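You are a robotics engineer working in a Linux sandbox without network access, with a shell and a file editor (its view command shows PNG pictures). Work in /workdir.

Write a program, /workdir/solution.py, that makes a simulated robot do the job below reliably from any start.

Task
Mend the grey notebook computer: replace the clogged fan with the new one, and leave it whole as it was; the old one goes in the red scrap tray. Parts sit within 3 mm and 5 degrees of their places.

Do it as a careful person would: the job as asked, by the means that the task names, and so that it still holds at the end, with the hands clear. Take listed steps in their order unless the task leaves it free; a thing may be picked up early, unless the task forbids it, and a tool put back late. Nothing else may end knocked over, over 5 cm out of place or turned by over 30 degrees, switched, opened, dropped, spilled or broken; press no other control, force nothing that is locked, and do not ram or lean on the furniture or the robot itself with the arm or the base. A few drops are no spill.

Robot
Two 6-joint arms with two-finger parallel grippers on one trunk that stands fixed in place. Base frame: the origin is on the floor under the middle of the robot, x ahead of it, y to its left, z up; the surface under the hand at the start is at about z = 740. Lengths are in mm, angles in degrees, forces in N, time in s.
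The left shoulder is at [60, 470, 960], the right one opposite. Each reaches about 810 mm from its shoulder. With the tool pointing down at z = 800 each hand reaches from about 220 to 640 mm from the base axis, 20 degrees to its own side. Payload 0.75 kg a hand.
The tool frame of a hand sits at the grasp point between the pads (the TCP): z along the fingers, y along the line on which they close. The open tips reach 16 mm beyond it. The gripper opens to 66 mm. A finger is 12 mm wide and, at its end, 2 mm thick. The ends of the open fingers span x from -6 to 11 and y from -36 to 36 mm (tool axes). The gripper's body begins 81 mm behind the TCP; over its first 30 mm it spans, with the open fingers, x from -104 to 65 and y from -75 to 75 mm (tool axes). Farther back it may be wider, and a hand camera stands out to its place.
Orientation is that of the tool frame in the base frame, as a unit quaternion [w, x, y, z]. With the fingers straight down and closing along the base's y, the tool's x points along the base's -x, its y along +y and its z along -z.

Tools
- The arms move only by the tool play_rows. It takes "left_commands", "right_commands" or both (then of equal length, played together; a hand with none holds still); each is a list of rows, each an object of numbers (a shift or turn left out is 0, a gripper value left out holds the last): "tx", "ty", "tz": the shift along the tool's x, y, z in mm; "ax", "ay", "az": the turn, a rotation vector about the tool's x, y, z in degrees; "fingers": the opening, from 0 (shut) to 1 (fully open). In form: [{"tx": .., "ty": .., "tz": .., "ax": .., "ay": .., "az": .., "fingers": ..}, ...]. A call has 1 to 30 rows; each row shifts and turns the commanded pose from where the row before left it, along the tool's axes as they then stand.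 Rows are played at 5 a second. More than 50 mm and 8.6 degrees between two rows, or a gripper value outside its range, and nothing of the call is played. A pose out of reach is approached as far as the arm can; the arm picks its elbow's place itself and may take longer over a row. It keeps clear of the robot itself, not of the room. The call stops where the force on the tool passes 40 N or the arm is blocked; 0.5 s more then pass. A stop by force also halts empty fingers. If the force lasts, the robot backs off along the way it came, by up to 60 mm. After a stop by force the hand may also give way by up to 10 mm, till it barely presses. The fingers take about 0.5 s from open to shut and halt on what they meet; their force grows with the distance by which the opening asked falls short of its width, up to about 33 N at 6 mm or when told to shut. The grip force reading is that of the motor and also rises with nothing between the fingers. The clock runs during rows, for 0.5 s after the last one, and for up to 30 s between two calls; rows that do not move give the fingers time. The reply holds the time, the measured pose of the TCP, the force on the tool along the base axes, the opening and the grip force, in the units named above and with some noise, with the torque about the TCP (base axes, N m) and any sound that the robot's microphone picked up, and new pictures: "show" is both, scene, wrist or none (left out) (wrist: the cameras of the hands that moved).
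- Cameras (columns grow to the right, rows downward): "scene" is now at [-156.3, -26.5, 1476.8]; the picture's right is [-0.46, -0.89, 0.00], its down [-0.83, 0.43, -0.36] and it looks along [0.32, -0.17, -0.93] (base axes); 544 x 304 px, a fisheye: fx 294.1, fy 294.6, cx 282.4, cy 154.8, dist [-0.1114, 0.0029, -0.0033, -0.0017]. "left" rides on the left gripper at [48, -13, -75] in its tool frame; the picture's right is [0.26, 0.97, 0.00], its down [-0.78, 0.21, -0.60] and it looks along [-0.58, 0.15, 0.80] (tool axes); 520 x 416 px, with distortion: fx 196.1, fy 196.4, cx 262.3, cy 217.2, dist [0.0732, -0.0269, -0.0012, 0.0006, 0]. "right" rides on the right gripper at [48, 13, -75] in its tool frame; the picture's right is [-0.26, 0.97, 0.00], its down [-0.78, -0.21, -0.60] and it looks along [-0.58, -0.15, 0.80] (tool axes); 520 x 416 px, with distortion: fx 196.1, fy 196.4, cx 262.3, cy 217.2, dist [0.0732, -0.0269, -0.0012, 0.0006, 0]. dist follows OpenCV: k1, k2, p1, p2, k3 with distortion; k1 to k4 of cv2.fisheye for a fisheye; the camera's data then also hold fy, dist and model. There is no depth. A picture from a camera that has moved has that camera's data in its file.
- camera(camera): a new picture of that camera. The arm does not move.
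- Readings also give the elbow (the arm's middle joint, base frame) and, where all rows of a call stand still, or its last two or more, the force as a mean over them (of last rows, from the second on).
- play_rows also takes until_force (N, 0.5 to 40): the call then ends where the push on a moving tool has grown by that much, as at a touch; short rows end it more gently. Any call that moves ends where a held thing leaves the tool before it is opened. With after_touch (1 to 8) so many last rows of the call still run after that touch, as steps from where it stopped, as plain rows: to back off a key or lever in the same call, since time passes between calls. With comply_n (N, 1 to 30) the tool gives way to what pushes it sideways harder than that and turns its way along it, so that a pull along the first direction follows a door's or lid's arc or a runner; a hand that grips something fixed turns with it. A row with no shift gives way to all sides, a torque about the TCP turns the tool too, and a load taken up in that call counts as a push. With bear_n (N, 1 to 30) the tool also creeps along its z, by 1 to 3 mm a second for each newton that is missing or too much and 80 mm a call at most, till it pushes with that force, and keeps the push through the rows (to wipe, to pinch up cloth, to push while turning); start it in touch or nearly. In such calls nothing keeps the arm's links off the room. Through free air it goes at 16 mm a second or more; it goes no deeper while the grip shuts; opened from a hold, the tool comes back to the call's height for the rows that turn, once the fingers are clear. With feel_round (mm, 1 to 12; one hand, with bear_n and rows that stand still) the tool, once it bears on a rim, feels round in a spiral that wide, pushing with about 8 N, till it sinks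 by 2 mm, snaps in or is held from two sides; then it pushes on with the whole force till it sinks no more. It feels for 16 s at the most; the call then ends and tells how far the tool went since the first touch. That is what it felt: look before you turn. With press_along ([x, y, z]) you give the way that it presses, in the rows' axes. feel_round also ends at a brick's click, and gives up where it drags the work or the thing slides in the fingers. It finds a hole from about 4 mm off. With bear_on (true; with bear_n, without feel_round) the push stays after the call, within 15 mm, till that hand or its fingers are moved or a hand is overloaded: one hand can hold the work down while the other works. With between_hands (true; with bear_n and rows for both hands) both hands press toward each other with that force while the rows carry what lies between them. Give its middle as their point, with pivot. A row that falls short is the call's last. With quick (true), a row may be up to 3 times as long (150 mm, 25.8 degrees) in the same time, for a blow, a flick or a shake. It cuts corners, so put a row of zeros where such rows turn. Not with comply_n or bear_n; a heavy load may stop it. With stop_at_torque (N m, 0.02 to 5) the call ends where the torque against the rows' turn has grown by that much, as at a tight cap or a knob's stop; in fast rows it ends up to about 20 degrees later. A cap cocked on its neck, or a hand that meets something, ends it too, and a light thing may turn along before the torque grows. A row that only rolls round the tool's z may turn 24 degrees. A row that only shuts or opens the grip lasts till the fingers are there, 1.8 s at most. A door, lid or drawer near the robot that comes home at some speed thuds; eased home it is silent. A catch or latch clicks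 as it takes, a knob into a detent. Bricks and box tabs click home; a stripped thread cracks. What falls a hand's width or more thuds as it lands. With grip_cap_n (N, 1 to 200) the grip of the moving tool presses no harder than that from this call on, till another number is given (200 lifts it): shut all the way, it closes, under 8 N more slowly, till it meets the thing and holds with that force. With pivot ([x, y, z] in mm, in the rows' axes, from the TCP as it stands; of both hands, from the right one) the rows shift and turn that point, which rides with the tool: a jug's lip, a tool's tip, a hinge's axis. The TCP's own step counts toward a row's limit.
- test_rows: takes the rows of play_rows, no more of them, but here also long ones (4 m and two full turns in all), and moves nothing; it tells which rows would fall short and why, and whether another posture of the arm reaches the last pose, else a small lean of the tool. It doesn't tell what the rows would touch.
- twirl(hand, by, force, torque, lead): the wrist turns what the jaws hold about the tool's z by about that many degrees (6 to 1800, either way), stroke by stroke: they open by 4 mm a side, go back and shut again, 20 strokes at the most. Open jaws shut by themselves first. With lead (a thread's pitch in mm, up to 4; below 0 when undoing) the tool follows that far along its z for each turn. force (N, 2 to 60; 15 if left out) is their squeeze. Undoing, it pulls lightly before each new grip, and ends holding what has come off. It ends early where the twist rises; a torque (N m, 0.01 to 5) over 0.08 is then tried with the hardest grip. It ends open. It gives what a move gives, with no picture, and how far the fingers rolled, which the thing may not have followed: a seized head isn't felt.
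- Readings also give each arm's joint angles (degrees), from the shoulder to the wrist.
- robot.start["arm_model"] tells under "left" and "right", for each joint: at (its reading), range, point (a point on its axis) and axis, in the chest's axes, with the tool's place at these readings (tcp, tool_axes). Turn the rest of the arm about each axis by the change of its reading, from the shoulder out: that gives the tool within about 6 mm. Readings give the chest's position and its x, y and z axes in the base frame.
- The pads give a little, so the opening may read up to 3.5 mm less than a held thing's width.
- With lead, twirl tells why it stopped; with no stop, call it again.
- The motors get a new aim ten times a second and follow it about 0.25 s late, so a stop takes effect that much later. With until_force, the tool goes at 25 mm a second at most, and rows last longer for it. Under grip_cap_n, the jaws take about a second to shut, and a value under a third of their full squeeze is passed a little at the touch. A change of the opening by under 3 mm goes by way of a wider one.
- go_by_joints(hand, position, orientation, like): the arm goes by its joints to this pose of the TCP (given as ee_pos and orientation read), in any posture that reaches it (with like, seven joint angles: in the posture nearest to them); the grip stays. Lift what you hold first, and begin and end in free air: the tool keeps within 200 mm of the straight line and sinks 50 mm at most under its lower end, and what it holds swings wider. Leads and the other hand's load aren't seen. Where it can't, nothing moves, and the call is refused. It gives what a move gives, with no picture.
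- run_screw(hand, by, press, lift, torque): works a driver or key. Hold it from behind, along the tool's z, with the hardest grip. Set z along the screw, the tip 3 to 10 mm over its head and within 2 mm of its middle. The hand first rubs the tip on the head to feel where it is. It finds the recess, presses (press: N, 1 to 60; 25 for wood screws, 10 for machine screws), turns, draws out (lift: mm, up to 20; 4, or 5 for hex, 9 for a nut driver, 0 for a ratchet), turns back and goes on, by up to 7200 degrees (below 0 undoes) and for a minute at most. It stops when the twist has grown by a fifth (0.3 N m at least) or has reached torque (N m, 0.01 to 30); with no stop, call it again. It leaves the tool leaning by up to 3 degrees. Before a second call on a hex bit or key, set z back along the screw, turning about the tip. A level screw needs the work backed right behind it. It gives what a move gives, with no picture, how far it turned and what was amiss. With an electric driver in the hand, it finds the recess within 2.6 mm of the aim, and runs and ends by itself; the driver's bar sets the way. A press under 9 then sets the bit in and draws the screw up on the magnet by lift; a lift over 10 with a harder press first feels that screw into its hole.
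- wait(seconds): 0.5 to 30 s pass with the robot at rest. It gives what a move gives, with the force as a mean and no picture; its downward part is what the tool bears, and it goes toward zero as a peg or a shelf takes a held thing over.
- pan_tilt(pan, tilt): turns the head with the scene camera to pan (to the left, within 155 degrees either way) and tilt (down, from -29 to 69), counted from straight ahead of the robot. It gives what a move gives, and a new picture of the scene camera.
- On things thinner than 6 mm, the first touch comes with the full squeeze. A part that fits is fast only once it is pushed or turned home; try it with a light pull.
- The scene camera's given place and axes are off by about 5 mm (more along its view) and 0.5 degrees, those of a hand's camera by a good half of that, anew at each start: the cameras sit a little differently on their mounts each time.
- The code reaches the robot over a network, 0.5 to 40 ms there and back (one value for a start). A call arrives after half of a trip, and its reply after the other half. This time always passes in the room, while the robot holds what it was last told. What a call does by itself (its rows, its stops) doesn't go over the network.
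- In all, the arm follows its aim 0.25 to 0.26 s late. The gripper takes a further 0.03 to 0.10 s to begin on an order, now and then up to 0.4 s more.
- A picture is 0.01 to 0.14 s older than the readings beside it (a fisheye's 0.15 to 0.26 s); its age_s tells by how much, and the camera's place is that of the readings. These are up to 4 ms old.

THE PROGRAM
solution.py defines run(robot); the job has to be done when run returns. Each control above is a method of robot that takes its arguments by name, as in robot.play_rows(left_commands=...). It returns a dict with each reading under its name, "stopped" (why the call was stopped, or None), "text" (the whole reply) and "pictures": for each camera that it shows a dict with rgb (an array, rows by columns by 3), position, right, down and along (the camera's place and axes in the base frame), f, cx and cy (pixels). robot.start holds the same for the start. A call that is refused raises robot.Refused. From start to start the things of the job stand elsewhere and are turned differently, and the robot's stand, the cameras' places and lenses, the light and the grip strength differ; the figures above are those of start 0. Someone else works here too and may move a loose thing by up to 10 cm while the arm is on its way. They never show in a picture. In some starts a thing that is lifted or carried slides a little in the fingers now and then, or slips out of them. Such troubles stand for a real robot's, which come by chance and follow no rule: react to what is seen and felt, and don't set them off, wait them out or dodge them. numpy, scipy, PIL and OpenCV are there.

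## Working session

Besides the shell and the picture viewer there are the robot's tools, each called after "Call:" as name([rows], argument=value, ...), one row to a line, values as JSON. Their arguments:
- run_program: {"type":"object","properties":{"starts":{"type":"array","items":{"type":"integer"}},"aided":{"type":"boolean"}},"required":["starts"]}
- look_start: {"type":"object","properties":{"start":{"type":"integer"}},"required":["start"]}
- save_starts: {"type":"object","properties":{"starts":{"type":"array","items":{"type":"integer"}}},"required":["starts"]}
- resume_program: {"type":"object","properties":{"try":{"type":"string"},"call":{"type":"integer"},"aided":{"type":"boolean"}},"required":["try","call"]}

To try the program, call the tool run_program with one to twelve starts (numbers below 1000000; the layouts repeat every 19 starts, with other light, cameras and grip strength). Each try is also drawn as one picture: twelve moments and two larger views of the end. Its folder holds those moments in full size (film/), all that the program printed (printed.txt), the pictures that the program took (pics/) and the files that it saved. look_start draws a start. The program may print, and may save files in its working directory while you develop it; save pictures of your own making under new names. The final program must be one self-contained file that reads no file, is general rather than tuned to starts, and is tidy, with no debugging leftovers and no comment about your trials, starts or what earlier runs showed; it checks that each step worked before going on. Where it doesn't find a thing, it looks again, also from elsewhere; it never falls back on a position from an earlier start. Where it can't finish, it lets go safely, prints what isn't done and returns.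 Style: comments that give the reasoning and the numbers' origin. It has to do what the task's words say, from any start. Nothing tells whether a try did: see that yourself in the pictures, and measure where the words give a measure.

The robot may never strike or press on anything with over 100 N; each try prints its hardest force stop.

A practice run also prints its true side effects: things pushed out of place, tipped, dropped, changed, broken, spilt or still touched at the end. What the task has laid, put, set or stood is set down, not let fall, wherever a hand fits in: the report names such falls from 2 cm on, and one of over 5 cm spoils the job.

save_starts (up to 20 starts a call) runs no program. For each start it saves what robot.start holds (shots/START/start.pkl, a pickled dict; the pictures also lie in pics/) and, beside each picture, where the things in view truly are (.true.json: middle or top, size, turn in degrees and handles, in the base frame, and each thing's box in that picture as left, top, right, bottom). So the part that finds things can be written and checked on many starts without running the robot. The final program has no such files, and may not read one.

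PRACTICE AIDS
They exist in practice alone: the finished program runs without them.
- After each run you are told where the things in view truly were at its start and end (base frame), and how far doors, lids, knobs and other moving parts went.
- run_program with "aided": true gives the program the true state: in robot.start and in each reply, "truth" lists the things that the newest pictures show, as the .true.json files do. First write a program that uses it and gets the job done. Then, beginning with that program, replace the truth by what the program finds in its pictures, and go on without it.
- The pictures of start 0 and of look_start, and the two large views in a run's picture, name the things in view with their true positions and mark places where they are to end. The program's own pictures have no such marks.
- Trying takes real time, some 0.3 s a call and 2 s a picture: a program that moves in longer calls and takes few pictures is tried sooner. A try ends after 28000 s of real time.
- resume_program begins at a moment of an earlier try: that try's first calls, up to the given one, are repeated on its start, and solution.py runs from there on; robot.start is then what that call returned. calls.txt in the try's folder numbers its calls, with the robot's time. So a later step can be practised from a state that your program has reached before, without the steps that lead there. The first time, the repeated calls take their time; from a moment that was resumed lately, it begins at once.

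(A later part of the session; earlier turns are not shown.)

```bash
cd /workdir; cat src/b_vision.py src/d_things.py
```

```text
# ------------------------------------------------------------------ pictures

class View:
    """One picture: its lens, the pose of its camera, and the planes edges are sought in."""

    def __init__(self, picture):
        self.lens = picture
        self.pose = shift(*picture['position'])
        axes = np.column_stack([picture['right'], picture['down'], picture['along']])
        self.pose[:3, :3] = Rotation.from_matrix(axes).as_matrix()
        rgb = cv2.GaussianBlur(picture['rgb'].astype(np.float32), (0, 0), 0.6)
        r, g, b = cv2.split(rgb)
        self.grey = (r + g + b) / 3
        # Colour differences, so that neither a shadow nor the lamp's strength counts as an edge.
        self.planes = [self.grey, g - (r + b) / 2, b - r, r - (g + b) / 2]
        # Contrast is judged against the brightness round about; the 12 levels keep the grain of
        # dark places from counting.
        self.level = cv2.GaussianBlur(self.grey, (0, 0), 4) + 12
        self.free = np.ones(self.grey.shape, np.uint8)

    def pixels(self, points):
        """Where points, given in the camera's frame, show; far outside if they do not."""
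        lens = self.lens
        depth = np.maximum(points[..., 2], 1e-3)
        x, y = points[..., 0] / depth, points[..., 1] / depth
        r2 = x * x + y * y
        if lens['model'] == 'fisheye':
            r = np.sqrt(r2) + 1e-9
            angle = np.arctan(r)
            gain = angle * np.polyval(np.r_[lens['dist'][::-1], 1.0], angle * angle) / r
            x, y, valid = x * gain, y * gain, angle < 1.2
        else:
            k1, k2, p1, p2, k3 = lens['dist']
            gain = 1 + r2 * (k1 + r2 * (k2 + r2 * k3))
            x, y = (x * gain + 2 * p1 * x * y + p2 * (r2 + 2 * x * x),
                    y * gain + 2 * p2 * x * y + p1 * (r2 + 2 * y * y))
            valid = r2 < 2.8  # farther out the lens polynomial folds back into the picture
        at = np.stack([lens['f'] * x + lens['cx'], lens['fy'] * y + lens['cy']], -1)
        return np.where(valid[..., None], at, -999.0)

    def cover(self, pose, solids, margin=3):
        """A copy of self.free without what these convex solids, at this pose, hide."""
        hidden = np.zeros_like(self.free)
        for corners in solids:
            points = apply(pose, corners)
            rays = points[:, :2] / np.maximum(points[:, 2:], 1.0)
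            hull = cv2.convexHull(rays.astype(np.float32))[:, 0]
            # The lens bends straight sides, so they are drawn in short pieces.
            ring = np.concatenate([np.linspace(a, b, 12) for a, b in zip(hull, np.roll(hull, -1, 0))])
            radius = np.linalg.norm(ring, axis=1, keepdims=True)
            rim = self.pixels(np.c_[ring / np.maximum(1, radius / 1.6), np.ones(len(ring))])
            rim += ring * self.lens['f'] * np.maximum(0, 1 - 1.6 / radius)
            cv2.fillPoly(hidden, [np.round(rim).astype(np.int32)], 1)
        hidden = cv2.dilate(hidden, np.ones((2 * margin + 1,) * 2, np.uint8))
        return self.free & (1 - hidden)


def sample(plane, at):
    """A plane's values at these pixels; 0 outside the picture."""
    flat_at = at.reshape(-1, 2).astype(np.float32)
    rows = -(-len(flat_at) // 1024)  # cv2.remap takes no side longer than 32767
    grid = np.resize(flat_at, (rows, 1024, 2))
    values = cv2.remap(plane, grid[..., 0], grid[..., 1], cv2.INTER_LINEAR)
    return values.ravel()[:len(flat_at)].reshape(at.shape[:-1])


# ------------------------------------------------------------------ shapes

GREY, GREEN, BLUE, RED = range(4)  # the planes of a View
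DARK_LINE = 0                      # an edge's sense is else +1 or -1: the plane rises or falls outward


class Shape:
    """Short pieces of the edges that a thing shows, in the thing's own frame."""

    def __init__(self):
        self.table = np.zeros((0, 12))

    def path(self, points, sense, plane=GREY, every=4.0, drop=0.0, ends=0.5, outward=None):
        """Add a polyline whose outer side is on its right, seen from above.

        drop is the height of the wall under it: where that wall faces the camera, its foot is the
        outline. With a drop of nan the edge is left out there.
        """
        points = np.asarray(points, float)
        run = np.r_[0, np.cumsum(np.linalg.norm(np.diff(points, axis=0), axis=1))]
        count = max(1, int(round(run[-1] / every)))
        for s in (np.arange(count) + ends) / (count - 1 + 2 * ends) * run[-1]:
            k = min(np.searchsorted(run, s, 'right'), len(run) - 1)
            along = (points[k] - points[k - 1]) / (run[k] - run[k - 1])
            out = np.cross(along, [0, 0, 1.0]) if outward is None else np.array(outward, float)
            row = np.r_[points[k - 1] + along * (s - run[k - 1]), along, out / length(out),
                        sense, plane, drop]
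            self.table = np.vstack([self.table, row])
        return self

    def box(self, x0, x1, y0, y1, z, sense, **how):
        corners = [(x0, y0, z), (x1, y0, z), (x1, y1, z), (x0, y1, z), (x0, y0, z)]
        for side in zip(corners, corners[1:]):
            self.path(side, sense, ends=0.8, **how)
        return self

    def arc(self, x, y, z, radius, sense, start=0, end=360, **how):
        angles = np.radians(np.linspace(start, end, 91))
        return self.path(np.c_[x + radius * np.cos(angles), y + radius * np.sin(angles),
                               np.full(91, z)], sense, **how)

    def dot(self, x, y, z):
        """A dark spot: it is a dark line whichever way it is crossed."""
        for dx, dy in ((1, 0), (0, 1), (0.7, 0.7), (0.7, -0.7)):
            self.path([(x - dx, y - dy, z), (x + dx, y + dy, z)], DARK_LINE)
        return self

    def slot(self, x0, x1, y, z):
        """A vent slot along x: a dark line and its two ends."""
        self.path([(x0 + 2, y, z), (x1 - 2, y, z)], DARK_LINE, every=10)
        self.path([(x1, y - 0.5, z), (x1, y + 0.5, z)], 1)
        return self.path([(x0, y + 0.5, z), (x0, y - 0.5, z)], 1)

    def plus(self, other, pose=np.eye(4)):
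        moved = other.table.copy()
        moved[:, :3] = apply(pose, moved[:, :3])
        moved[:, 3:6] = moved[:, 3:6] @ pose[:3, :3].T
        moved[:, 6:9] = moved[:, 6:9] @ pose[:3, :3].T
        both = Shape()
        both.table = np.vstack([self.table, moved])
        return both

    def seen(self, view, pose, free):
        """The pieces in sight at this pose (thing to camera): points, pixels, outward normals in
        the picture, senses and planes."""
        rows = self.table
        points = rows[:, :3].copy()
        facing = np.sum((inv(pose)[:3, 3] - points) * rows[:, 6:9], 1) > 0
        points[:, 2] -= np.where(facing, np.nan_to_num(rows[:, 11]), 0)
        at, ahead, out = (view.pixels(apply(pose, points + offset))
                          for offset in (0, 0.1 * rows[:, 3:6], 0.1 * rows[:, 6:9]))
        normal = (ahead - at)[:, ::-1] * [1, -1]
        normal /= np.linalg.norm(normal, axis=1, keepdims=True) + 1e-12
        normal *= np.sign(np.sum(normal * (out - at), 1))[:, None]
        height, width = free.shape
        keep = (at > 4).all(1) & (at < [width - 5, height - 5]).all(1)
        keep &= ~(facing & np.isnan(rows[:, 11]))
        keep[keep] = free[at[keep, 1].astype(int), at[keep, 0].astype(int)] > 0
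        return points[keep], at[keep], normal[keep], rows[keep, 9], rows[keep, 10]


def find_edges(view, at, normal, sense, plane, reach):
    """For each piece, how many pixels outward the picture has its edge, and whether it has one."""
    offsets = np.arange(-reach - 2, reach + 2.01, 0.5)
    across = at[:, None] + offsets[None, :, None] * normal[:, None]
    along = (normal[:, ::-1] * [1, -1])[:, None]
    profile = np.zeros(across.shape[:2])
    for k in np.unique(plane):
        these = plane == k
        profile[these] = sum(sample(view.planes[int(k)], across[these] + side * along[these])
                             for side in (-1, 0, 1)) / 3
    profile /= sample(view.level, at)[:, None]
    rise = (profile[:, 5:-1] - profile[:, 1:-5]) * sense[:, None]
    dip = (profile[:, 6:] + profile[:, :-6]) / 2 - profile[:, 3:-3]
    response = np.where((sense == DARK_LINE)[:, None], 2 * dip, rise)
    before, here, after = response[:, :-2], response[:, 1:-1], response[:, 2:]
    offsets = offsets[4:-4]
    # Of the peaks take the strongest, but prefer near ones: vent slots all look alike.
    merit = np.sqrt(np.maximum(here, 0)) * (1 - 0.6 * np.abs(offsets) / reach)
    merit = np.where((here >= before) & (here > after), merit, 0)
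    pick = np.arange(len(at)), merit.argmax(1)
    bend = np.minimum(before[pick] - 2 * here[pick] + after[pick], -1e-9)
    fine = np.clip(0.25 * (before[pick] - after[pick]) / bend, -0.25, 0.25)
    # 3 % of contrast is above the grain and below the faintest seam.
    return offsets[pick[1]] + fine, (merit[pick] > 0) & (here[pick] > 0.03)


class Fit:
    """Fitted parameters, how many pieces were in sight, and the share of them found on their place."""

    def __init__(self, values, count, share):
        self.values, self.count, self.share = values, count, share
        self.merit = count * share ** 3


def refine(view, shape, pose_of, spread, free, start=np.zeros(6), reaches=(5, 3, 2, 2)):
    """Fit pose_of(d), the thing in the camera's frame, to the edges; spread is the prior on d."""
    d = np.array(start, float)
    prior = np.diag(1 / np.square(spread))
    for reach in reaches:
        points, at, normal, sense, plane = shape.seen(view, pose_of(d), free)
        if len(points) < 12:
            return Fit(d, len(points), 0.0)
        offset, found = find_edges(view, at, normal, sense, plane, reach)
        goal = np.sum(at * normal, 1) + offset

        def miss(six):
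            return goal - np.sum(view.pixels(apply(pose_of(six), points)) * normal, 1)

        error = miss(d)
        slope = np.column_stack([(error - miss(d + 0.01 * e)) / 0.01 for e in np.eye(6)])
        for _ in range(4):
            # Cauchy weights. Neighbouring pieces err alike, so each counts as a whole pixel unsure.
            weight = found / (1 + (error / (0.3 * reach)) ** 2)
            d += np.linalg.solve(slope.T @ (slope * weight[:, None]) + prior,
                                 slope.T @ (weight * error) - prior @ d)
            error = miss(d)
    return Fit(d, len(points), float(np.mean(found & (np.abs(error) < 1.2))))


def search(view, shape, pose_of, spread, free, trials):
    """Like refine, for a pose that may be several pixels off: it starts from the likeliest trials."""
    starts = [np.zeros(6), *likeliest(view, shape, pose_of, trials, free, 5)]
    return max((refine(view, shape, pose_of, spread, free, d, (8, 5, 3, 2, 2)) for d in starts),
               key=lambda fit: fit.merit)


def likeliest(view, shape, pose_of, trials, free, count):
    """Of many trial values, those few that lay the shape's light-dark edges best on the picture's."""
    points, _, normal, sense, plane = shape.seen(view, pose_of(np.zeros(6)), free)
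    usable = np.flatnonzero(sense != DARK_LINE)
    usable = usable[::1 + len(usable) // 200]
    at = view.pixels(np.array([apply(pose_of(d), points[usable]) for d in trials]))
    score = np.zeros(len(trials))
    for k in np.unique(plane[usable]):
        these = plane[usable] == k
        smooth = cv2.GaussianBlur(view.planes[int(k)], (0, 0), 3)
        outward = normal[usable][these] * sense[usable][these, None]
        rise = sum(sample(np.gradient(smooth, axis=1 - axis) * free / view.level, at[:, these])
                   * outward[:, axis] for axis in (0, 1))
        score += np.tanh(rise / 0.02).sum(1)  # one strong edge must not outvote many fair ones
    return trials[np.argsort(-score)[:count]]


def scan(view, shape, free, middle, radius, count):
    """The likeliest poses, at any yaw, of a thing that lies level within radius of middle.

    The picture is redrawn as a plan of the plane at the thing's mean height, and the directions
    of its edges are matched with the shape's.
    """
    rows = shape.table[shape.table[:, 9] != DARK_LINE]
    half = np.linalg.norm(rows[:, :2], axis=1).max()
    cell = max(2.0, half / 50)
    size = int(half / cell) + 2
    axis = span(cell * (size + radius // cell), cell)
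    height = np.mean(rows[:, 2] - np.nan_to_num(rows[:, 11]) / 4)
    at = view.pixels(apply(inv(view.pose), grid(axis, axis, [height]) + middle))
    at = at.reshape(len(axis), len(axis), 2)
    shown = cv2.erode(sample(free, at), np.ones((3, 3), np.uint8))
    directions = {}
    for k in np.unique(rows[:, 10]):
        plan = cv2.GaussianBlur(sample(view.planes[int(k)], at), (0, 0), 1.0)
        rise = np.array(np.gradient(plan)) / (sample(view.level, at) + 1)
        directions[k] = (rise * shown / np.sqrt(np.sum(rise ** 2, 0) + 0.03 ** 2)).astype(np.float32)
    yaws = np.arange(0, 360, np.degrees(2 * cell / half))  # steps that move the rim by two cells
    scores = np.zeros((len(yaws),) + shown.shape, np.float32)
    for score, yaw in zip(scores, yaws):
        cells = np.round(apply(turn(z=yaw), rows[:, :3])[:, :2] / cell).astype(int) + size
        outward = apply(turn(z=yaw), rows[:, 6:9]) * rows[:, 9:10]
        for k, maps in directions.items():
            for side in (0, 1):
                kernel = np.zeros((2 * size + 1,) * 2, np.float32)
                np.add.at(kernel, tuple(cells.T), outward[:, side] * (rows[:, 10] == k))
                score += cv2.filter2D(maps[side], -1, kernel, borderType=cv2.BORDER_CONSTANT)
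    scores = scores[:, size:-size, size:-size]
    peak = (scores == maximum_filter(scores, 7, mode=('wrap', 'nearest', 'nearest'))) & (scores > 0)
    best = np.argwhere(peak)[np.argsort(-scores[peak])[:count]]
    return [shift(*middle) @ flat(axis[i + size], axis[j + size], 0, yaws[k]) for k, i, j in best]


def grid(*axes):
    return np.stack(np.meshgrid(*axes, indexing='ij'), -1).reshape(-1, len(axes)).astype(float)


def span(half, every):
    return np.arange(-half, half + every / 2, every)


# ------------------------------------------------------------------ the things
# Sizes were measured in the hand cameras' pictures. The notebook's frame sits in the middle of
# its upturned underside, a part's frame in the middle of the face that it lies on.

TABLE, TOP = 740.0, 778.0  # heights of the bench and of the notebook's underside
BAY = shift(35, -75, 0)    # the middle of the hatch's opening
TIP = np.array([4.0, 0.0, 16.0])  # between the fingers' ends, in the tool's frame


def notebook_shape():
    shape = Shape()
    for a, b in (((122, -160), (122, 160)), ((107, 175), (-107, 175)),
                 ((-122, 160), (-122, -160)), ((-107, -175), (107, -175))):
        shape.path([(*a, -1), (*b, -1)], 1, GREEN, every=10, drop=np.nan)
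    for x, y in ((106.3, 160.2), (106.3, -161.5), (-108.2, 160.2), (-108.2, -161.5),
                 (-10.7, 15.3), (-10.0, 159.9)):
        shape.dot(x, y, 0)  # screws
    for y in 21.2 + 6.01 * np.arange(22):
        shape.slot(67.2, 99.1, y, 0)
    shape.box(-22.3, 6.2, 47.6, 123.2, 0, -1, every=5)                # label
    shape.box(-106.1, -36.0, -109.1, 109.1, 0, DARK_LINE, every=5)    # battery
    shape.box(-100.0, -90.5, 118.4, 158.1, 2.9, 1, drop=2.9)          # three feet
    shape.box(-100.0, -90.5, -158.1, -118.4, 2.9, 1, drop=2.9)
    shape.box(29.4, 40.9, 71.2, 130.4, 8.8, 1, drop=8.8)
    return shape.plus(Shape().box(-53.1, 53.1, -67.0, 67.0, 0, 1), BAY)


def hatch_shape():
    shape = Shape().box(-5.8, 5.8, -29.9, 29.9, 12.3, 1, drop=9.3)  # the rib that it is lifted by
    for y in span(40.12, 5.35):
        shape.slot(12.8, 40.4, y, 3).slot(-40.4, -12.8, y, 3)
    return shape


def clamp_shape():
    shape = Shape()
    for side in (-1, 1):
        shape.path([(4.8 * side, -26 * side, 10.3), (4.8 * side, 26 * side, 10.3)], -1, BLUE,
                   every=3, drop=9)
        shape.arc(0, 33 * side, 10, 5.9, -1, 90 * side - 105, 90 * side + 105, plane=BLUE,
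                  every=1.5, drop=8.3)
    return shape


def fan_shape(sense, plane):
    """The outlet is at +x, and the two ears that go over the pins are near the round end."""
    shape = Shape().arc(0, 0, 10.8, 21.1, 1, every=5)  # the intake
    wall = dict(plane=plane, every=3, drop=11)
    for a, b in (((26.8, -26.8), (26.8, 26.8)), ((26.8, 26.8), (-8, 26.8)),
                 ((-8, -26.8), (26.8, -26.8)), ((-26.7, 11.5), (-26.7, -11.5))):
        shape.path([(*a, 11), (*b, 11)], sense, ends=0.8, **wall)
    shape.arc(-11.4, 11.5, 11, 15.3, sense, 125, 180, **wall)
    shape.arc(-11.4, -11.5, 11, 15.3, sense, 180, 235, **wall)
    for side in (-1, 1):
        shape.arc(-16, 33 * side, 2.6, 5.6, sense, 90 * side - 110, 90 * side + 110, plane=plane,
                  every=2, drop=2.6)
    return shape


def finger_shape(width):
    """The three edges of each dark finger that stand out against the room, in the tool's frame."""
    shape = Shape()
    for side in (-1, 1):
        for ends, out, every in (([(9.29, 3.43, 13), (13.69, 12.02, -8)], (1, 1, 0), 2.3),
                                 ([(-2.04, 0.31, 12), (-18.93, 4.96, -35)], (-1, -1, 0), 3.1),
                                 ([(7, 0.06, 15.63), (1, 0.06, 15.63)], (0, -1, 1), 1.2)):
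            shape.path(np.add(ends, [0, width / 2, 0]) * [1, side, 1], 1, every=every,
                       outward=np.multiply(out, [1, side, 1]))
    return shape


def finger_solids(width):
    """Each finger as two convex pieces, from three cross-sections."""
    solids = []
    for side in (-1, 1):
        end, middle, root = (grid(xs, side * (width / 2 + np.array(ys)), zs) for xs, ys, zs in (
            ((-2, 10), (0.3, 2.5), [16]), ((-19, 20), (5, 23), [-35]), ((-23, 27), (7, 27), [-43, -78])))
        solids += [np.vstack([end, middle]), np.vstack([middle, root])]
    return solids


class Thing:
    """A loose thing, and where it was last seen.

    size is its box. alike is the turn after which it looks the same. rim is an outline that
    shows only on the green mat; it helps to find the thing but not to measure it.
    """

    def __init__(self, name, shape, size, alike, rim=Shape()):
        self.name, self.shape, self.size, self.alike = name, shape, np.array(size, float), alike
        self.sought = shape.plus(rim)
        self.corners = grid((-0.5, 0.5), (-0.5, 0.5), (0, 1)) * size
        self.pose = None
        self.not_at = []  # where a closer look did not bear out a sighting from afar


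class Part(Thing):
    """A thing that is taken up.

    width is what the fingers span and opening how wide they come. They end at tip_height over its
    base, and close along its y turned by one of yaws. seat is its place in the notebook, and lead
    how far over that it first meets pins or rim.
    """

    def __init__(self, name, shape, size, alike, width, opening, tip_height, yaws, seat, lead, **more):
        super().__init__(name, shape, size, alike, **more)
        self.width, self.opening, self.tip_height, self.yaws = width, opening, tip_height, yaws
        self.seat, self.lead = seat, lead

    def grip(self, yaw, lean):
        """The tool's pose in the part's frame. It leans about the line on which the fingers close,
        so both pads stay level; the lower corner of their 12 mm ends keeps tip_height."""
        height = self.tip_height + 6 * abs(np.sin(np.radians(lean)))
        return flat(0, 0, height, yaw) @ turn(y=lean) @ DOWN @ shift(*-TIP)
```

```bash
cd /workdir; cat src/e_arm.py
```

```text
# ------------------------------------------------------------------ moving an arm

class Trouble(Exception):
    """A step did not work; it is begun anew from a fresh look."""


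# Each hand camera in its tool's frame, as the pictures' data give it.
MOUNTS = {'left': step([48.36, -12.89, -74.49, -31.15, -23.98, 72.43]),
          'right': step([48.31, 12.68, -75.53, -25.69, -33.37, 100.79])}
REACH = 588.0  # shoulder to wrist; the stretched arm has 606 and is hard to steer
STEP = 1.5     # of a feeling descent; the arm presses 3 to 10 N harder for each mm


class Arm:
    """One arm. Its poses are true ones: the joints' readings plus the offsets that pictures show."""

    def __init__(self, robot, side):
        self.robot, self.side = robot, side
        self.sign = 1 if side == 'left' else -1
        self.offsets = np.zeros(6)
        self.mount = MOUNTS[side]
        # How far each joint rests beyond its command after turning up and after turning down:
        # sag plus or minus friction. These are first guesses, and every move corrects them.
        self.lag_up = np.array([-0.12, 0.1, -0.35, -0.2, -0.2, -0.15])
        self.lag_down = np.array([0.2, 2.2, 0.5, 0.15, 0.35, 0.3])
        self.aim = None              # the joints as commanded; rows are relative, so it is tracked
        self.part = self.held = None  # what the hand holds, and its pose in the tool's frame
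        self.heard = ''
        self.read(robot.start)

    def read(self, reply):
        pose = shift(*reply[self.side + '_ee_pos'])
        pose[:3, :3] = Rotation.from_quat(np.roll(reply[self.side + '_orientation'], -1)).as_matrix()
        self.q = joints_for(self.sign, pose)  # finer than the joints' own readings
        self.width = reply[self.side + '_width']
        self.force = reply[self.side + '_contact_force'][2]
        self.heard += str(reply.get('heard') or '')
        if self.part:
            self.part.pose = self.pose @ self.held

    @property
    def pose(self):
        return tool_pose(self.sign, self.q + self.offsets)

    def joints(self, pose):
        return joints_for(self.sign, pose) - self.offsets

    def strain(self, pose):
        """How ill a pose suits the arm: 0 to about 2, or infinite where it is out of reach."""
        q = self.joints(pose)
        stretch = length(wrist_of(self.sign, pose))
        # The wrist's joints end at 126 and 175 degrees; near 0 its first and last line up.
        if stretch > REACH or not 25 < q[4] < 118 or abs(q[3]) > 80 or abs(q[5]) > 165:
            return np.inf
        return max(0, stretch - 565) / 15 + abs(q[5]) / 300

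    def within_reach(self, pose):
        """This pose, drawn toward the shoulder as far as need be."""
        wrist = wrist_of(self.sign, pose)
        return shift(*wrist[:2] * min(0, (REACH - 15) / length(wrist) - 1)) @ pose

    def row(self, start, end):
        six = six_of(inv(tool_pose(self.sign, start)) @ tool_pose(self.sign, end))
        return dict(zip(('tx', 'ty', 'tz', 'ax', 'ay', 'az'), map(float, six)))

    def allowed(self, pose):
        """Whether the robot lets the hand come down to this pose, clear of its own stand."""
        # 4 mm lower and nearer, since the command runs ahead of the hand.
        above, end = (self.joints(shift(*d) @ pose) for d in ((0, 0, 130), (-4, 0, -4)))
        high = joints_for(self.sign, shift(z=max(0, 930 - self.pose[2, 3])) @ tool_pose(self.sign, self.aim))
        way = [self.aim, *np.linspace(high, above, 5), end]
        rows = [self.row(a, b) for a, b in zip(way, way[1:])]
        return 'fall short' not in self.robot.test_rows(**{self.side + '_commands': rows})['text']

    def jump(self, pose):
        """Go by the joints. That takes an absolute pose, so afterwards the command is known."""
        aim = self.joints(pose)
        pose = tool_pose(self.sign, aim)
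        self.read(self.robot.go_by_joints(
            hand=self.side, position=pose[:3, 3].tolist(), like=np.insert(aim, 2, 0).tolist(),
            orientation=np.roll(Rotation.from_matrix(pose[:3, :3]).as_quat(), 1).tolist()))
        self.aim = aim

    def play(self, aims, opening=None, rest=1):
        """Command these joint values in turn, then stand still for some rows."""
        rows = []
        for aim in aims:
            whole = np.array(list(self.row(self.aim, aim).values()))
            way = np.linspace(self.aim, aim, 2 + int(max(length(whole[:3]) / 45, length(whole[3:]) / 8)))
            rows += [self.row(a, b) for a, b in zip(way, way[1:])]
            self.aim = aim
        rows += [{} for _ in range(rest)]
        if opening is not None:
            rows[0]['fingers'] = opening / 66
        for first in range(0, len(rows), 30):
            reply = self.robot.play_rows(**{self.side + '_commands': rows[first:first + 30]})
            self.read(reply)
            if reply['stopped']:
                self.regain(reply['stopped'])
        if np.abs(self.q - self.aim).max() > 6:  # twice what sag and a firm push come to
            self.regain('it fell short')

    def regain(self, why):
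        """After a stop the command is unknown: back off along the fingers and set it anew."""
        self.read(self.robot.play_rows(**{self.side + '_commands': [{'tz': -10.0}] * 4}))
        self.jump(self.within_reach(shift(z=15) @ self.pose))
        raise Trouble(f'the {self.side} arm was stopped: {why}')

    def move(self, pose, pace=25.0, opening=None, learn=True):
        """Bring the TCP to pose in a straight line, pace mm a row, making up for the joints' lag."""
        start, begin, goal = self.pose, self.q, self.joints(pose)
        way = pose[:3, 3] - start[:3, 3]
        count = 1 + int(max(length(way) / pace, np.abs(goal - begin)[3:].max() / 6))
        aims, lag, q = [], begin - self.aim, begin
        for share in np.arange(1, count + 1) / count:
            # The tool turns as it would by its joints, so never through the wrist's stop.
            there = tool_pose(self.sign, begin + share * (goal - begin) + self.offsets)
            there[:3, 3] = start[:3, 3] + share * way
            change = self.joints(there) - q
            due = np.where(change > 0.03, self.lag_up, np.where(change < -0.03, self.lag_down, lag))
            if not aims and np.max((lag - due) * np.sign(change)) > 0.6:
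                aims.append(q - due)  # a joint turns back: take up its play before setting off
            q, lag = q + change, due
            aims.append(q - lag)
        self.play(aims, opening)
        if learn:
            moved = self.q - begin
            for lags, way_round in ((self.lag_up, 1), (self.lag_down, -1)):
                ran = (change * way_round > 0.03) & (moved * way_round > 0.1)
                lags += 0.4 * ran * (self.q - self.aim - lags)

    def rise(self, height, pace=25.0):
        """Go straight up until the fingers' ends are at this height."""
        up = height - apply(self.pose, TIP)[2]
        if up > 3:
            self.move(self.within_reach(shift(z=up) @ self.pose), pace)

    def lower(self, pose, depth=0.0, push=6.0):
        """Feel down to pose and up to depth beyond it; stop where the hand bears push newtons."""
        free = [2.5]  # friction alone reads as about this much on the way down
        for height in np.arange(-depth, self.pose[2, 3] - pose[2, 3] - STEP / 2, STEP)[::-1]:
            self.move(shift(z=height) @ pose, learn=False)
            if self.force - np.median(free) > push:
                return True
            if self.force - np.median(free) < 3:
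                free.append(self.force)
        return False

    def fingers(self, opening):
        self.play([], opening, rest=4)
```

```bash
cd /workdir; cat src/f_job.py; cat src/z_dev.py
```

```text
# ------------------------------------------------------------------ the job

TRAVEL = 835.0  # for empty fingers: 45 mm over the highest thing on the bench
CARRY = 797.0   # for a carried part's base: 10 mm over the notebook's tall foot
TRIES = 6


def apart(a, b):
    """How far two poses lie apart, seen from above."""
    return length(a[:2, 3] - b[:2, 3])


def level(pose, height):
    return flat(pose[0, 3], pose[1, 3], height, yaw_of(pose))


class Job:
    def __init__(self, robot):
        self.robot = robot
        self.left, self.right = self.arms = Arm(robot, 'left'), Arm(robot, 'right')
        self.notebook, self.notebook_shape = None, notebook_shape()
        self.hatch = Part('service hatch', hatch_shape(), (106, 134, 13), 180, width=12, opening=34,
                          tip_height=4.5, yaws=(90, -90), seat=BAY @ shift(z=-3), lead=3,
                          rim=Shape().box(-53, 53, -67, 67, 3, 1, plane=GREEN, drop=3))
        self.clamp = Part('fan clamp', clamp_shape(), (12, 78, 10), 180, width=10, opening=32,
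                          tip_height=2.5, yaws=(90, -90), seat=shift(27, -75, -14), lead=6)
        fan = dict(size=(54, 78, 11), alike=360, width=54, opening=66, tip_height=2.5,
                   yaws=(0, 180, 90, -90), seat=shift(43, -75, -25), lead=17)
        # The dusty fan is redder than all it lies on, the new one darker, with a white hub.
        self.old_fan = Part('clogged fan', fan_shape(-1, RED), **fan)
        self.new_fan = Part('new fan', fan_shape(1, GREY).arc(0, 0, 10.5, 7.2, -1, every=2), **fan)
        self.tray = Thing('scrap tray', Shape().box(-60, 60, -70, 70, 28, -1, plane=RED, every=8, drop=28),
                          (120, 140, 28), 180)
        self.things = self.hatch, self.clamp, self.old_fan, self.new_fan, self.tray

    # -------------------------------------------------------------- seeing

    def fit_mount(self, arm, picture):
        """Find how the camera really sits on the hand, from the fingers that it sees."""
        view = View(picture)
        fit = search(view, finger_shape(arm.width), lambda d: inv(step(d) @ MOUNTS[arm.side]),
                     (3, 3, 4, 0.3, 0.3, 0.3), view.free, grid(span(9, 3), span(6, 2), span(9, 3), *[[0]] * 3))
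        arm.mount = step(fit.values) @ MOUNTS[arm.side]
        return fit.share > 0.85

    def picture(self, camera):
        return self.robot.camera(camera=camera)['pictures'][camera]

    def look(self, arm, spread=0.5):
        """Take a hand's picture. The notebook in it shows where the hand truly is; view.sure tells
        whether it did. spread is by how many degrees the joints' offsets may have changed."""
        view = View(self.picture(arm.side))
        view.free = view.cover(inv(arm.mount), finger_solids(arm.width), 2)
        free = view.cover(inv(arm.pose @ arm.mount), [apply(thing.pose, thing.corners)
                                                      for thing in self.things if thing.pose is not None])

        def pose_of(d):
            return inv(tool_pose(arm.sign, arm.q + arm.offsets + d) @ arm.mount) @ self.notebook

        fit = refine(view, self.notebook_shape, pose_of, [spread] * 6, free)
        if fit.count >= 40 and (fit.share < 0.8 or spread > 1):
            trials = np.random.default_rng(0).normal(size=(3000, 6)) * [0.6, 0.3, 0.3, 1, 0.8, 1] * spread
            fit = search(view, self.notebook_shape, pose_of, [spread] * 6, free, trials)
        view.sure = fit.count >= 40 and fit.share > 0.65
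        if view.sure:
            arm.offsets = arm.offsets + fit.values
        view.pose = arm.pose @ arm.mount
        return view

    def overview(self):
        """The scene camera's picture, with both arms out of its way."""
        for arm in self.arms:
            self.park(arm)
        view = View(self.robot.pan_tilt(pan=0, tilt=52)['pictures']['scene'])
        if self.notebook is not None:
            fit = search(view, self.notebook_shape, lambda d: inv(view.pose @ step(d)) @ self.notebook,
                         (6, 6, 9, 0.6, 0.6, 0.6), view.free, grid(span(16, 4), span(16, 4), *[[0]] * 4))
            view.pose = view.pose @ step(fit.values)
        return view

    def best_fit(self, view, shape, poses, spread):
        """The best fit that starts from one of these poses, and the pose that it ends at."""
        best = Fit(None, 0, 0.0), None
        for pose in poses:
            fit = refine(view, shape, lambda d: inv(view.pose) @ pose @ step(d), spread, view.free,
                         reaches=(6, 4, 3, 2, 2))
            if fit.merit > best[0].merit:
                best = fit, pose @ step(fit.values)
        return best

    def survey(self):
        """Find the notebook, and how far each arm's joints are off their readings."""
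        for arm in self.arms:
            known = self.fit_mount(arm, self.robot.start['pictures'][arm.side])
            arm.jump(self.rest(arm))
            for yaw in (0, 40, -40):
                if not known:
                    arm.move(self.rest(arm) @ turn(z=yaw))
                    known = self.fit_mount(arm, self.picture(arm.side))
        view = self.overview()
        shape = self.notebook_shape.plus(self.hatch.shape, self.hatch.seat)
        fit, pose = self.best_fit(view, shape, scan(view, shape, view.free, (400, 50, TOP), 300, 3),
                                  (5, 5, 0.01, 0.01, 0.01, 5))
        if fit.share < 0.4:  # the scene camera does not resolve the slots
            raise Trouble('the notebook is not in sight')
        self.notebook = first = level(pose, TOP)
        self.hatch.pose = first @ self.hatch.seat
        seen = []
        for arm, x, y, yaw in ((self.right, -50, -190, 90), (self.right, -40, -130, 20),
                               (self.left, -40, 100, 0), (self.left, -20, -60, 70)):
            self.go_over(arm, arm.within_reach(first @ flat(x, y, 110, yaw) @ DOWN))
            if self.look(arm, spread=2).sure:
                seen.append((arm, arm.q, inv(arm.pose) @ first))
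        if {arm for arm, _, _ in seen} != set(self.arms):
            raise Trouble('a hand camera does not find the notebook')

        # The scene camera's error has gone into the offsets, where it would mislead the arms far
        # from the notebook. So share it out: the shoulders and elbows read truer than the wrists.
        def misses(x):
            offsets = dict(zip(self.arms, (x[:6], x[6:12])))
            notebook = first @ flat(x[12], x[13], 0, x[14])
            return np.r_[x / ([1, 0.4, 0.5, 2, 1.5, 2.5] * 2 + [8, 8, 0.7]), np.ravel([
                six_of(inv(notebook) @ tool_pose(arm.sign, q + offsets[arm]) @ pose) / [2, 2, 2, 0.4, 0.4, 0.4]
                for arm, q, pose in seen])]

        x = least_squares(misses, np.zeros(15)).x
        self.left.offsets, self.right.offsets = x[:6], x[6:12]
        self.notebook = first @ flat(x[12], x[13], 0, x[14])
        for part in (self.hatch, self.clamp, self.old_fan):
            part.pose = self.notebook @ part.seat

    def see(self, view, thing, radius):
        """Find a thing in a hand's picture, within radius of where it was. It may lie askew."""
        poses = [thing.pose, *scan(view, thing.sought, view.free, thing.pose[:3, 3], radius, 6)]
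        fit, pose = self.best_fit(view, thing.shape, poses, (5, 5, 5, 3, 3, 10))
        if fit.share < 0.65 or fit.count < 0.4 * len(thing.shape.table):
            return False
        # Hatch and clamp look the same either way round, but are to go back as they were.
        thing.pose = pose @ turn(z=thing.alike * round(yaw_of(inv(pose) @ thing.pose) / thing.alike))
        return True

    def seek(self, thing):
        """Look for a thing all over the bench: with the scene camera, then with the hands'."""
        def sighted(view, middle, radius, share):
            poses = [pose for height in (TABLE, TOP - 25, TOP)
                     for pose in scan(view, thing.sought, view.free, (*middle, height), radius, 8)
                     if all(apart(pose, other) > 30 for other in thing.not_at)
                     and abs(self.ground(pose[:3, 3]) - height) < 7]
            fit, pose = self.best_fit(view, thing.sought, poses, (5, 5, 2, 2, 2, 10))
            if fit.share > share and fit.count > 0.6 * len(thing.sought.table):
                thing.pose = pose
                return True
            return False

        if sighted(self.overview(), (400, 50), 480, 0.55 + 0.1 * len(thing.not_at)):
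            return
        for x, y in ((300, -130), (300, 130), (300, -330), (300, 330), (430, -130), (430, 130), (300, 530)):
            arm = self.left if y > 0 else self.right
            self.go_over(arm, arm.within_reach(shift(x, y, 930) @ DOWN))
            if sighted(self.look(arm), (x - 20, y), 180, 0.7):
                return
        raise Trouble(f'the {thing.name} is not in sight')

    def see_held(self, arm, view):
        """Measure how the part sits in the hand. The pads keep it midway between them and square
        to them, but it can slide along them and swing about the line on which they close."""
        part, held = arm.part, arm.held

        def held_at(d):
            return shift(*TIP) @ step(d) @ shift(*-TIP) @ held

        fit = search(view, part.shape, lambda d: inv(arm.mount) @ held_at(d), (5, 1, 4, 1, 5, 1.5), view.free,
                     grid(span(12, 2), [0], span(6, 2), [0], span(20, 4), [0]))
        if fit.share < 0.55:
            raise Trouble(f'the {part.name} is not where it should be in the hand')
        arm.held = held_at(fit.values)
        part.pose = arm.pose @ arm.held

    # -------------------------------------------------------------- choosing places and grips

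    def ground(self, points, without=None):
        """The height of what lies under these points; with a part given, other loose things count."""
        points = np.asarray(points, float)

        def inside(pose, x, y):
            return (np.abs(apply(inv(pose), points)[..., :2]) < (x, y)).all(-1)

        height = np.where(inside(self.notebook, 122, 175), TOP, TABLE)
        height = np.where(inside(self.notebook @ BAY, 48, 62), TOP - 25, height)
        if without:
            if self.tray.pose is not None:
                wall = inside(self.tray.pose, 62, 72) & ~inside(self.tray.pose, 54, 64)
                height = np.where(wall, TABLE + 28, height)
            for part in self.things[:4]:
                if part is not without and part.pose is not None and part.pose[2, 3] < without.pose[2, 3] + 5:
                    top = part.pose[2, 3] + part.size[2]
                    height = np.maximum(height, inside(part.pose, *part.size[:2] / 2) * top)
        return height

    def cramped(self, part, pose):
        """How deep the open hand, at this pose and up to 3 mm beside it, would reach into things."""
        end, middle = np.split(finger_solids(part.opening + 6)[0], 2)
        finger = np.vstack(np.linspace(end, middle, 12))
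        body = grid((-104, 65), (-75, 0, 75), [-70])  # with the camera, 11 mm proud of it
        points = apply(pose, np.vstack([finger, finger * [1, -1, 1], body]))
        return max(0.0, np.max(self.ground(points, part) - points[:, 2]))

    def grips(self, arm, part, start, goal):
        """The grips by which this arm can take the part from start to goal, with their costs."""
        found = []
        # In the bay a fan has the heat sink at its outlet, and the camera must see its ears.
        in_bay = any(apart(pose, self.notebook @ part.seat) < 8 and pose[2, 3] < TOP - 5 for pose in (start, goal))
        for yaw in part.yaws[:1] if in_bay and part.alike == 360 else part.yaws:
            for lean in (0, 10, -10, 20, -20, 30, -30):
                grip = part.grip(yaw, lean)
                cost = sum(arm.strain(pose @ grip) for pose in (start, goal))
                if cost < np.inf:
                    cost += sum(self.cramped(part, pose @ grip) for pose in (start, goal))
                    found.append((cost + abs(lean) / 10 + 0.5 * (yaw != part.yaws[0]), grip))
        return sorted(found, key=lambda option: option[0])

    def choose_grip(self, arm, part, goal):
        for cost, grip in self.grips(arm, part, part.pose, goal)[:10]:
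            if cost < 10 and arm.allowed(part.pose @ grip) and arm.allowed(goal @ grip):
                return grip
        return None

    def room(self, part):
        """A grid of points on the bench, and how far each is from anything but this part."""
        view = self.overview()
        points = grid(np.arange(150, 650, 5), np.arange(-450, 750, 5), [TABLE])
        at = view.pixels(apply(inv(view.pose), points))
        green = sample(view.planes[GREEN], at) / (sample(view.level, at) + 1)
        # The mat is most of the bench. The robot's stand hides it up to about x = 250.
        free = (green > np.percentile(green, 75) / 2) | (points[:, 0] < 255)
        free |= np.linalg.norm(points - part.pose[:3, 3], axis=1) < length(part.size) / 2 + 10
        free &= self.ground(points, part) == TABLE
        return points, 5 * distance_transform_edt(free.reshape(100, -1)).ravel()

    def parking(self, part):
        """Where to lay a part that goes back later: on the bench, near the notebook's left end."""
        points, room = self.room(part)
        wish = apply(self.notebook, [-40, 250, 0])
        cost = np.linalg.norm(points - wish, axis=1) + 10 * np.maximum(0, length(part.size) / 2 + 25 - room)
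        x, y, _ = points[np.argmin(cost + 1e4 * (points[:, 0] < 310))]
        return flat(x, y, TABLE, yaw_of(self.notebook))

    def relay(self, part, taker, goal):
        """An arm and a place at which it can lay the part down for taker, who brings it to goal.

        Both arms reach only a narrow strip along y = 0, which the notebook may cover; then the
        place is on the notebook's battery, beside the bay."""
        points, room = self.room(part)
        # The open fingers reach 51 mm from the middle at the height of the notebook's edge.
        places = [p for p in points[(room > max(58, length(part.size) / 2)) & (points[:, 0] >= 265)]]
        places += [apply(self.notebook, [-60, y, 0]) for y in range(-125, 0, 5)]
        shoulders = SHOULDER[:2] * [[1, 1], [1, -1]]
        places.sort(key=lambda p: max(545, np.linalg.norm(p[:2] - shoulders, axis=1).max())
                    + abs(p[0] - 290) / 10 + abs(p[1]) / 20 + (p[2] - TABLE) / 4)
        spaced = []
        for place in places:
            if len(spaced) < 4 and all(length(place - other) > 20 for other in spaced):
                spaced.append(place)
        options = []
        for rank, place in enumerate(spaced):
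            for yaw in (0, 30, -30, 60, -60, 90, -90):
                pose = flat(*place, yaw_of(self.notebook) + yaw)
                onward = self.grips(taker, part, pose, goal)
                for arm in self.arms:
                    there = self.grips(arm, part, part.pose, pose) if onward else []
                    if there:
                        options.append((there[0][0] + onward[0][0] + rank / 4 + abs(yaw) / 90, arm, pose))
        for _, arm, pose in sorted(options, key=lambda option: option[0])[:12]:
            if self.choose_grip(arm, part, pose) is not None:
                return arm, pose
        raise Trouble(f'no hand can take the {part.name} where it lies')

    # -------------------------------------------------------------- handling

    def rest(self, arm):
        return shift(340, 470 * arm.sign, 980) @ DOWN

    def park(self, arm):
        if apart(arm.pose, self.rest(arm)) > 30:
            arm.rise(TRAVEL + 40)
            arm.move(self.rest(arm), pace=40)

    def go_over(self, arm, pose, opening=66):
        """Bring an empty hand to a pose from above, with the other arm out of the way."""
        self.park(self.right if arm is self.left else self.left)
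        if apart(arm.pose, pose) > 25 or abs(yaw_of(inv(arm.pose) @ pose)) > 15:
            arm.rise(TRAVEL)
            up = max(0, TRAVEL - apply(pose, TIP)[2])
            arm.move(arm.within_reach(shift(z=up) @ pose), pace=40, opening=opening)
        if length(arm.pose[:3, 3] - pose[:3, 3]) > 8 or abs(arm.width - opening) > 3:
            arm.move(pose, opening=opening)

    def find(self, thing):
        """See a thing from close by, with the nearer hand; if it has gone, seek it."""
        for _ in range(TRIES):
            if thing.pose is None:
                self.seek(thing)
            x, y, z = thing.pose[:3, 3]
            on_notebook = self.ground([x, y, z]) > TABLE
            arm = self.left if y > (-40 if on_notebook else 30) else self.right
            for height, radius in ((90, 60), (170, 130)):
                self.go_over(arm, arm.within_reach(shift(max(x, 265), y, z + height) @ DOWN))
                if self.see(self.look(arm), thing, radius):
                    thing.not_at = []
                    return
            thing.not_at.append(thing.pose)
            self.seek(thing)
        raise Trouble(f'the {thing.name} is not in sight')

    def take(self, arm, part, grip):
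        """Grip the part and lift it to carrying height."""
        for height in (45, 20):
            self.go_over(arm, shift(z=height) @ part.pose @ grip, part.opening)
            before = part.pose
            if not self.see(self.look(arm), part, 12) or apart(before, part.pose) > 12:
                raise Trouble(f'the {part.name} is no longer where it was')
        # A tilt of a few degrees is the fit's own error.
        pose = part.pose if tilt_of(part.pose) > 6 else level(part.pose, part.pose[2, 3])
        arm.move(shift(z=14) @ pose @ grip)
        if arm.lower(pose @ grip) and arm.pose[2, 3] > (pose @ grip)[2, 3] + 3:
            raise Trouble(f'the fingers met something over the {part.name}')
        depth = (pose @ grip)[2, 3] - arm.pose[2, 3]
        arm.fingers(0)
        if abs(arm.width + 1 - part.width) > 3:  # the pads give by about 1 mm
            arm.fingers(part.opening)
            raise Trouble(f'the grip on the {part.name} failed')
        arm.part, arm.held = part, inv(shift(z=-depth) @ grip)
        # Slowly until it is off its pins or out of its catches.
        arm.move(shift(z=min(part.lead, CARRY - pose[2, 3]) + 4) @ pose @ grip, pace=3, learn=False)
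        self.check_hold(arm)

    def check_hold(self, arm):
        if arm.width < arm.part.width - 5:
            raise Trouble(f'the {arm.part.name} slipped from the fingers')

    def carry(self, arm, goal):
        """Carry the held part low over the bench until it is above goal."""
        for pose in (arm.part.pose, goal):
            arm.move(level(pose, CARRY) @ inv(arm.held))
            self.check_hold(arm)

    def let_go(self, arm):
        part, arm.part = arm.part, None
        arm.fingers(part.opening)
        arm.move(shift(z=part.size[2] + 8) @ arm.pose, pace=6)

    def lay(self, arm, goal):
        """Set the held part down on a level place."""
        self.carry(arm, goal)
        self.see_held(arm, self.look(arm))
        arm.move(shift(z=9) @ goal @ inv(arm.held))
        self.check_hold(arm)
        arm.lower(goal @ inv(arm.held), depth=12)
        self.let_go(arm)

    def lay_in_tray(self, arm):
        self.carry(arm, self.in_tray(yaw_of(arm.part.pose)))
        if not self.see(self.look(arm), self.tray, 130):
            raise Trouble('the tray is no longer where it was')
        self.lay(arm, self.in_tray(yaw_of(arm.part.pose)))

    def in_tray(self, yaw):
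        return flat(*self.tray.pose[:2, 3], TABLE + 4, yaw)

    def seat(self, arm):
        """Lower the held part into its place in the notebook, and press a catch home."""
        part = arm.part
        goal = self.notebook @ part.seat
        self.carry(arm, goal)
        self.see_held(arm, self.look(arm))
        for _ in range(TRIES):
            arm.move(shift(z=part.lead + 6) @ goal @ inv(arm.held))
            self.check_hold(arm)
            self.see_held(arm, self.look(arm))
            arm.heard = ''
            arm.lower(goal @ inv(arm.held), depth=8)
            if part.pose[2, 3] - goal[2, 3] < 2:
                break
        if part is not self.new_fan and 'click' not in arm.heard:
            arm.lower(goal @ inv(arm.held), depth=12, push=22)
        self.let_go(arm)

    # -------------------------------------------------------------- the steps

    def bring(self, part, arm, goal, finish):
        """Have this arm take the part for goal and finish; the other arm fetches it if need be."""
        for _ in range(TRIES):
            try:
                self.find(part)
                grip = self.choose_grip(arm, part, goal)
                if grip is None:
                    fetcher, place = self.relay(part, arm, goal)
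                    self.take(fetcher, part, self.choose_grip(fetcher, part, place))
                    self.lay(fetcher, place)
                    continue
                self.take(arm, part, grip)
                return finish(arm)
            except Trouble as trouble:
                print('Again:', trouble)
                self.free_hands()
        raise Trouble(f'the {part.name} could not be moved')

    def free_hands(self):
        for arm in self.arms:
            if arm.part:
                if arm.width > arm.part.width - 5:
                    arm.lower(arm.pose, depth=70)
                self.let_go(arm)

    def mend(self):
        self.survey()
        for part in (self.hatch, self.clamp):
            place = self.parking(part)
            self.bring(part, self.left, place, lambda arm: self.lay(arm, place))
        self.seek(self.new_fan)
        self.find(self.tray)
        self.bring(self.old_fan, self.right, self.in_tray(0), self.lay_in_tray)
        for part in (self.new_fan, self.clamp, self.hatch):
            self.bring(part, self.left, self.notebook @ part.seat, self.seat)
            self.find(part)
        for arm in self.arms:
            self.park(arm)


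def run(robot):
    job = Job(robot)
    try:
        job.mend()
    except Trouble as trouble:
        print('Not done:', trouble)
        job.free_hands()


# ---- development only
import pickle, time, functools
np.set_printoptions(precision=1, suppress=True, linewidth=200)
DEV = dict(pics=[], moves=[], truth={}, job=None, n=0, t=0)
def rel(name, pose, h):
    t = DEV['truth'].get(name)
    if t is None or pose is None: return ''
    c = apply(pose, [0, 0, h / 2]); j = DEV['job']; n = DEV['truth'].get('grey notebook computer')
    if n is None or j.notebook is None: return ''
    mine = apply(inv(j.notebook), c); true = np.array(t['centre']) - [n['centre'][0], n['centre'][1], 778]
    return f"[est-true {mine - true} yaw {(yaw_of(inv(j.notebook) @ pose) - 90 - t['yaw'] + 90) % 180 - 90:.1f} tilt {tilt_of(pose):.1f}/{t['tilt']} true(nb) {true}]"
class Spy:
    def __init__(s, robot): s.r = robot; s.start = robot.start; s.Refused = robot.Refused
    def __getattr__(s, name):
        def call(**k):
            r = getattr(s.r, name)(**k); DEV['n'] += 1; DEV['t'] = r.get('time', DEV['t'])
            if r.get('pictures'):
                for t in r.get('truth') or []:
                    if 'centre' in t: DEV['truth'][t['name']] = t
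            if r.get('stopped'): print('   STOP', DEV['n'], r['stopped'])
            if r.get('heard'): print('   HEARD', DEV['n'], r['heard'])
            if name == 'test_rows' and 'fall short' in r['text']: print('   test:', r['text'][:110])
            return r
        return call
def wrap(cls, name, after=None, before=None):
    f = getattr(cls, name)
    def g(self, *a, **k):
        if before: before(self, *a, **k)
        out = f(self, *a, **k)
        if after: after(self, out, *a, **k)
        return out
    setattr(cls, name, g)
LAST = {}
_refine = refine
def say(*a): print(f"{DEV['n']:4d} {DEV['t']:5.0f}s", *a)
_Fit = Fit
_search = search
def search(*a, **k):
    f = _search(*a, **k); LAST['fit'] = f; return f
def refine(*a, **k):
    f = _refine(*a, **k); LAST['fit'] = f; return f
def fitstr(): f = LAST['fit']; return f"share {f.share:.2f} n {f.count}"
def a_look(j, v, arm, **k):
    DEV['pics'].append(dict(lens=v.lens, side=arm.side, q=arm.q, off=arm.offsets, mount=arm.mount, w=arm.width, nb=j.notebook, n=DEV['n'], sure=v.sure,
        held=arm.held, part=arm.part.name if arm.part else None, things={t.name: t.pose for t in j.things}, truth=dict(DEV['truth'])))
    say(f" look#{len(DEV['pics'])-1}", arm.side, arm.pose[:3, 3], fitstr(), 'sure' if v.sure else 'UNSURE', np.array2string(arm.offsets, precision=2))
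wrap(Job, 'look', a_look)
def a_best(j, out, *a): LAST['fit'] = out[0]
wrap(Job, 'best_fit', a_best)
NM = {'scrap tray': 'red scrap tray'}
def a_see(j, ok, v, th, *a): say('  see', th.name, ok, fitstr(), rel(NM.get(th.name, th.name), th.pose, th.size[2])); DEV['pics'][-1]['seen'] = (th.name, th.pose, ok)
wrap(Job, 'see', a_see)
def a_held(j, o, arm, v): say('  held', arm.part.name, fitstr(), LAST['fit'].values, rel(arm.part.name, arm.part.pose, arm.part.size[2])); DEV['pics'][-1]['seen'] = (arm.part.name, arm.part.pose, True)
wrap(Job, 'see_held', a_held)
wrap(Job, 'seek', lambda j, o, th: say('seek', th.name, fitstr(), rel(NM.get(th.name, th.name), th.pose, th.size[2])))
wrap(Job, 'fit_mount', lambda j, o, arm, p: say('mount', arm.side, fitstr(), LAST['fit'].values))
wrap(Job, 'survey', lambda j, o: say('survey', six_of(j.notebook), j.left.offsets, j.right.offsets))
wrap(Job, 'take', before=lambda j, arm, part, grip: say('TAKE', arm.side, part.name, 'at', six_of(part.pose), 'grip yaw', round(yaw_of(grip @ inv(DOWN))), 'lean', round(180 - tilt_of(grip))))
wrap(Job, 'lay', before=lambda j, arm, goal: say('LAY', arm.side, arm.part.name, six_of(goal)))
wrap(Job, 'seat', before=lambda j, arm, *a: say('SEAT', arm.part.name))
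wrap(Arm, 'fingers', lambda a, o, w: say('  fingers', a.side, w, '->', a.width))
def a_move(a, o, pose, *b, **k): DEV['moves'].append(dict(side=a.side, n=DEV['n'], goal=pose, pose=a.pose, q=a.q, aim=a.aim, f=a.force, learn=k.get('learn', True), up=a.lag_up.copy(), down=a.lag_down.copy(), off=a.offsets))
wrap(Arm, 'move', a_move)
def b_lower(a, *b, **k): LAST['m'] = len(DEV['moves'])
def a_lower(a, o, pose, *b, **k):
    M = DEV['moves'][LAST['m']:]
    say('  lower', a.side, o, 'end', a.pose[:3, 3] - pose[:3, 3], 'rot', six_of(a.pose @ inv(pose))[3:], '| dx,dy,z,F:', ' '.join('(%.1f %.1f %.1f %.0f)' % (*(m['pose'][:3, 3] - pose[:3, 3]), m['f']) for m in M[-14:]))
wrap(Arm, 'lower', a_lower, b_lower)
wrap(Job, '__init__', lambda j, o, r: DEV.update(job=j))
_run = run
def run(robot):
    t = time.time()
    try: _run(Spy(robot))
    finally:
        DEV.pop('job'); pickle.dump(DEV, open('data.pkl', 'wb')); print('real', round(time.time() - t), 'cpu', round(time.process_time()))
```

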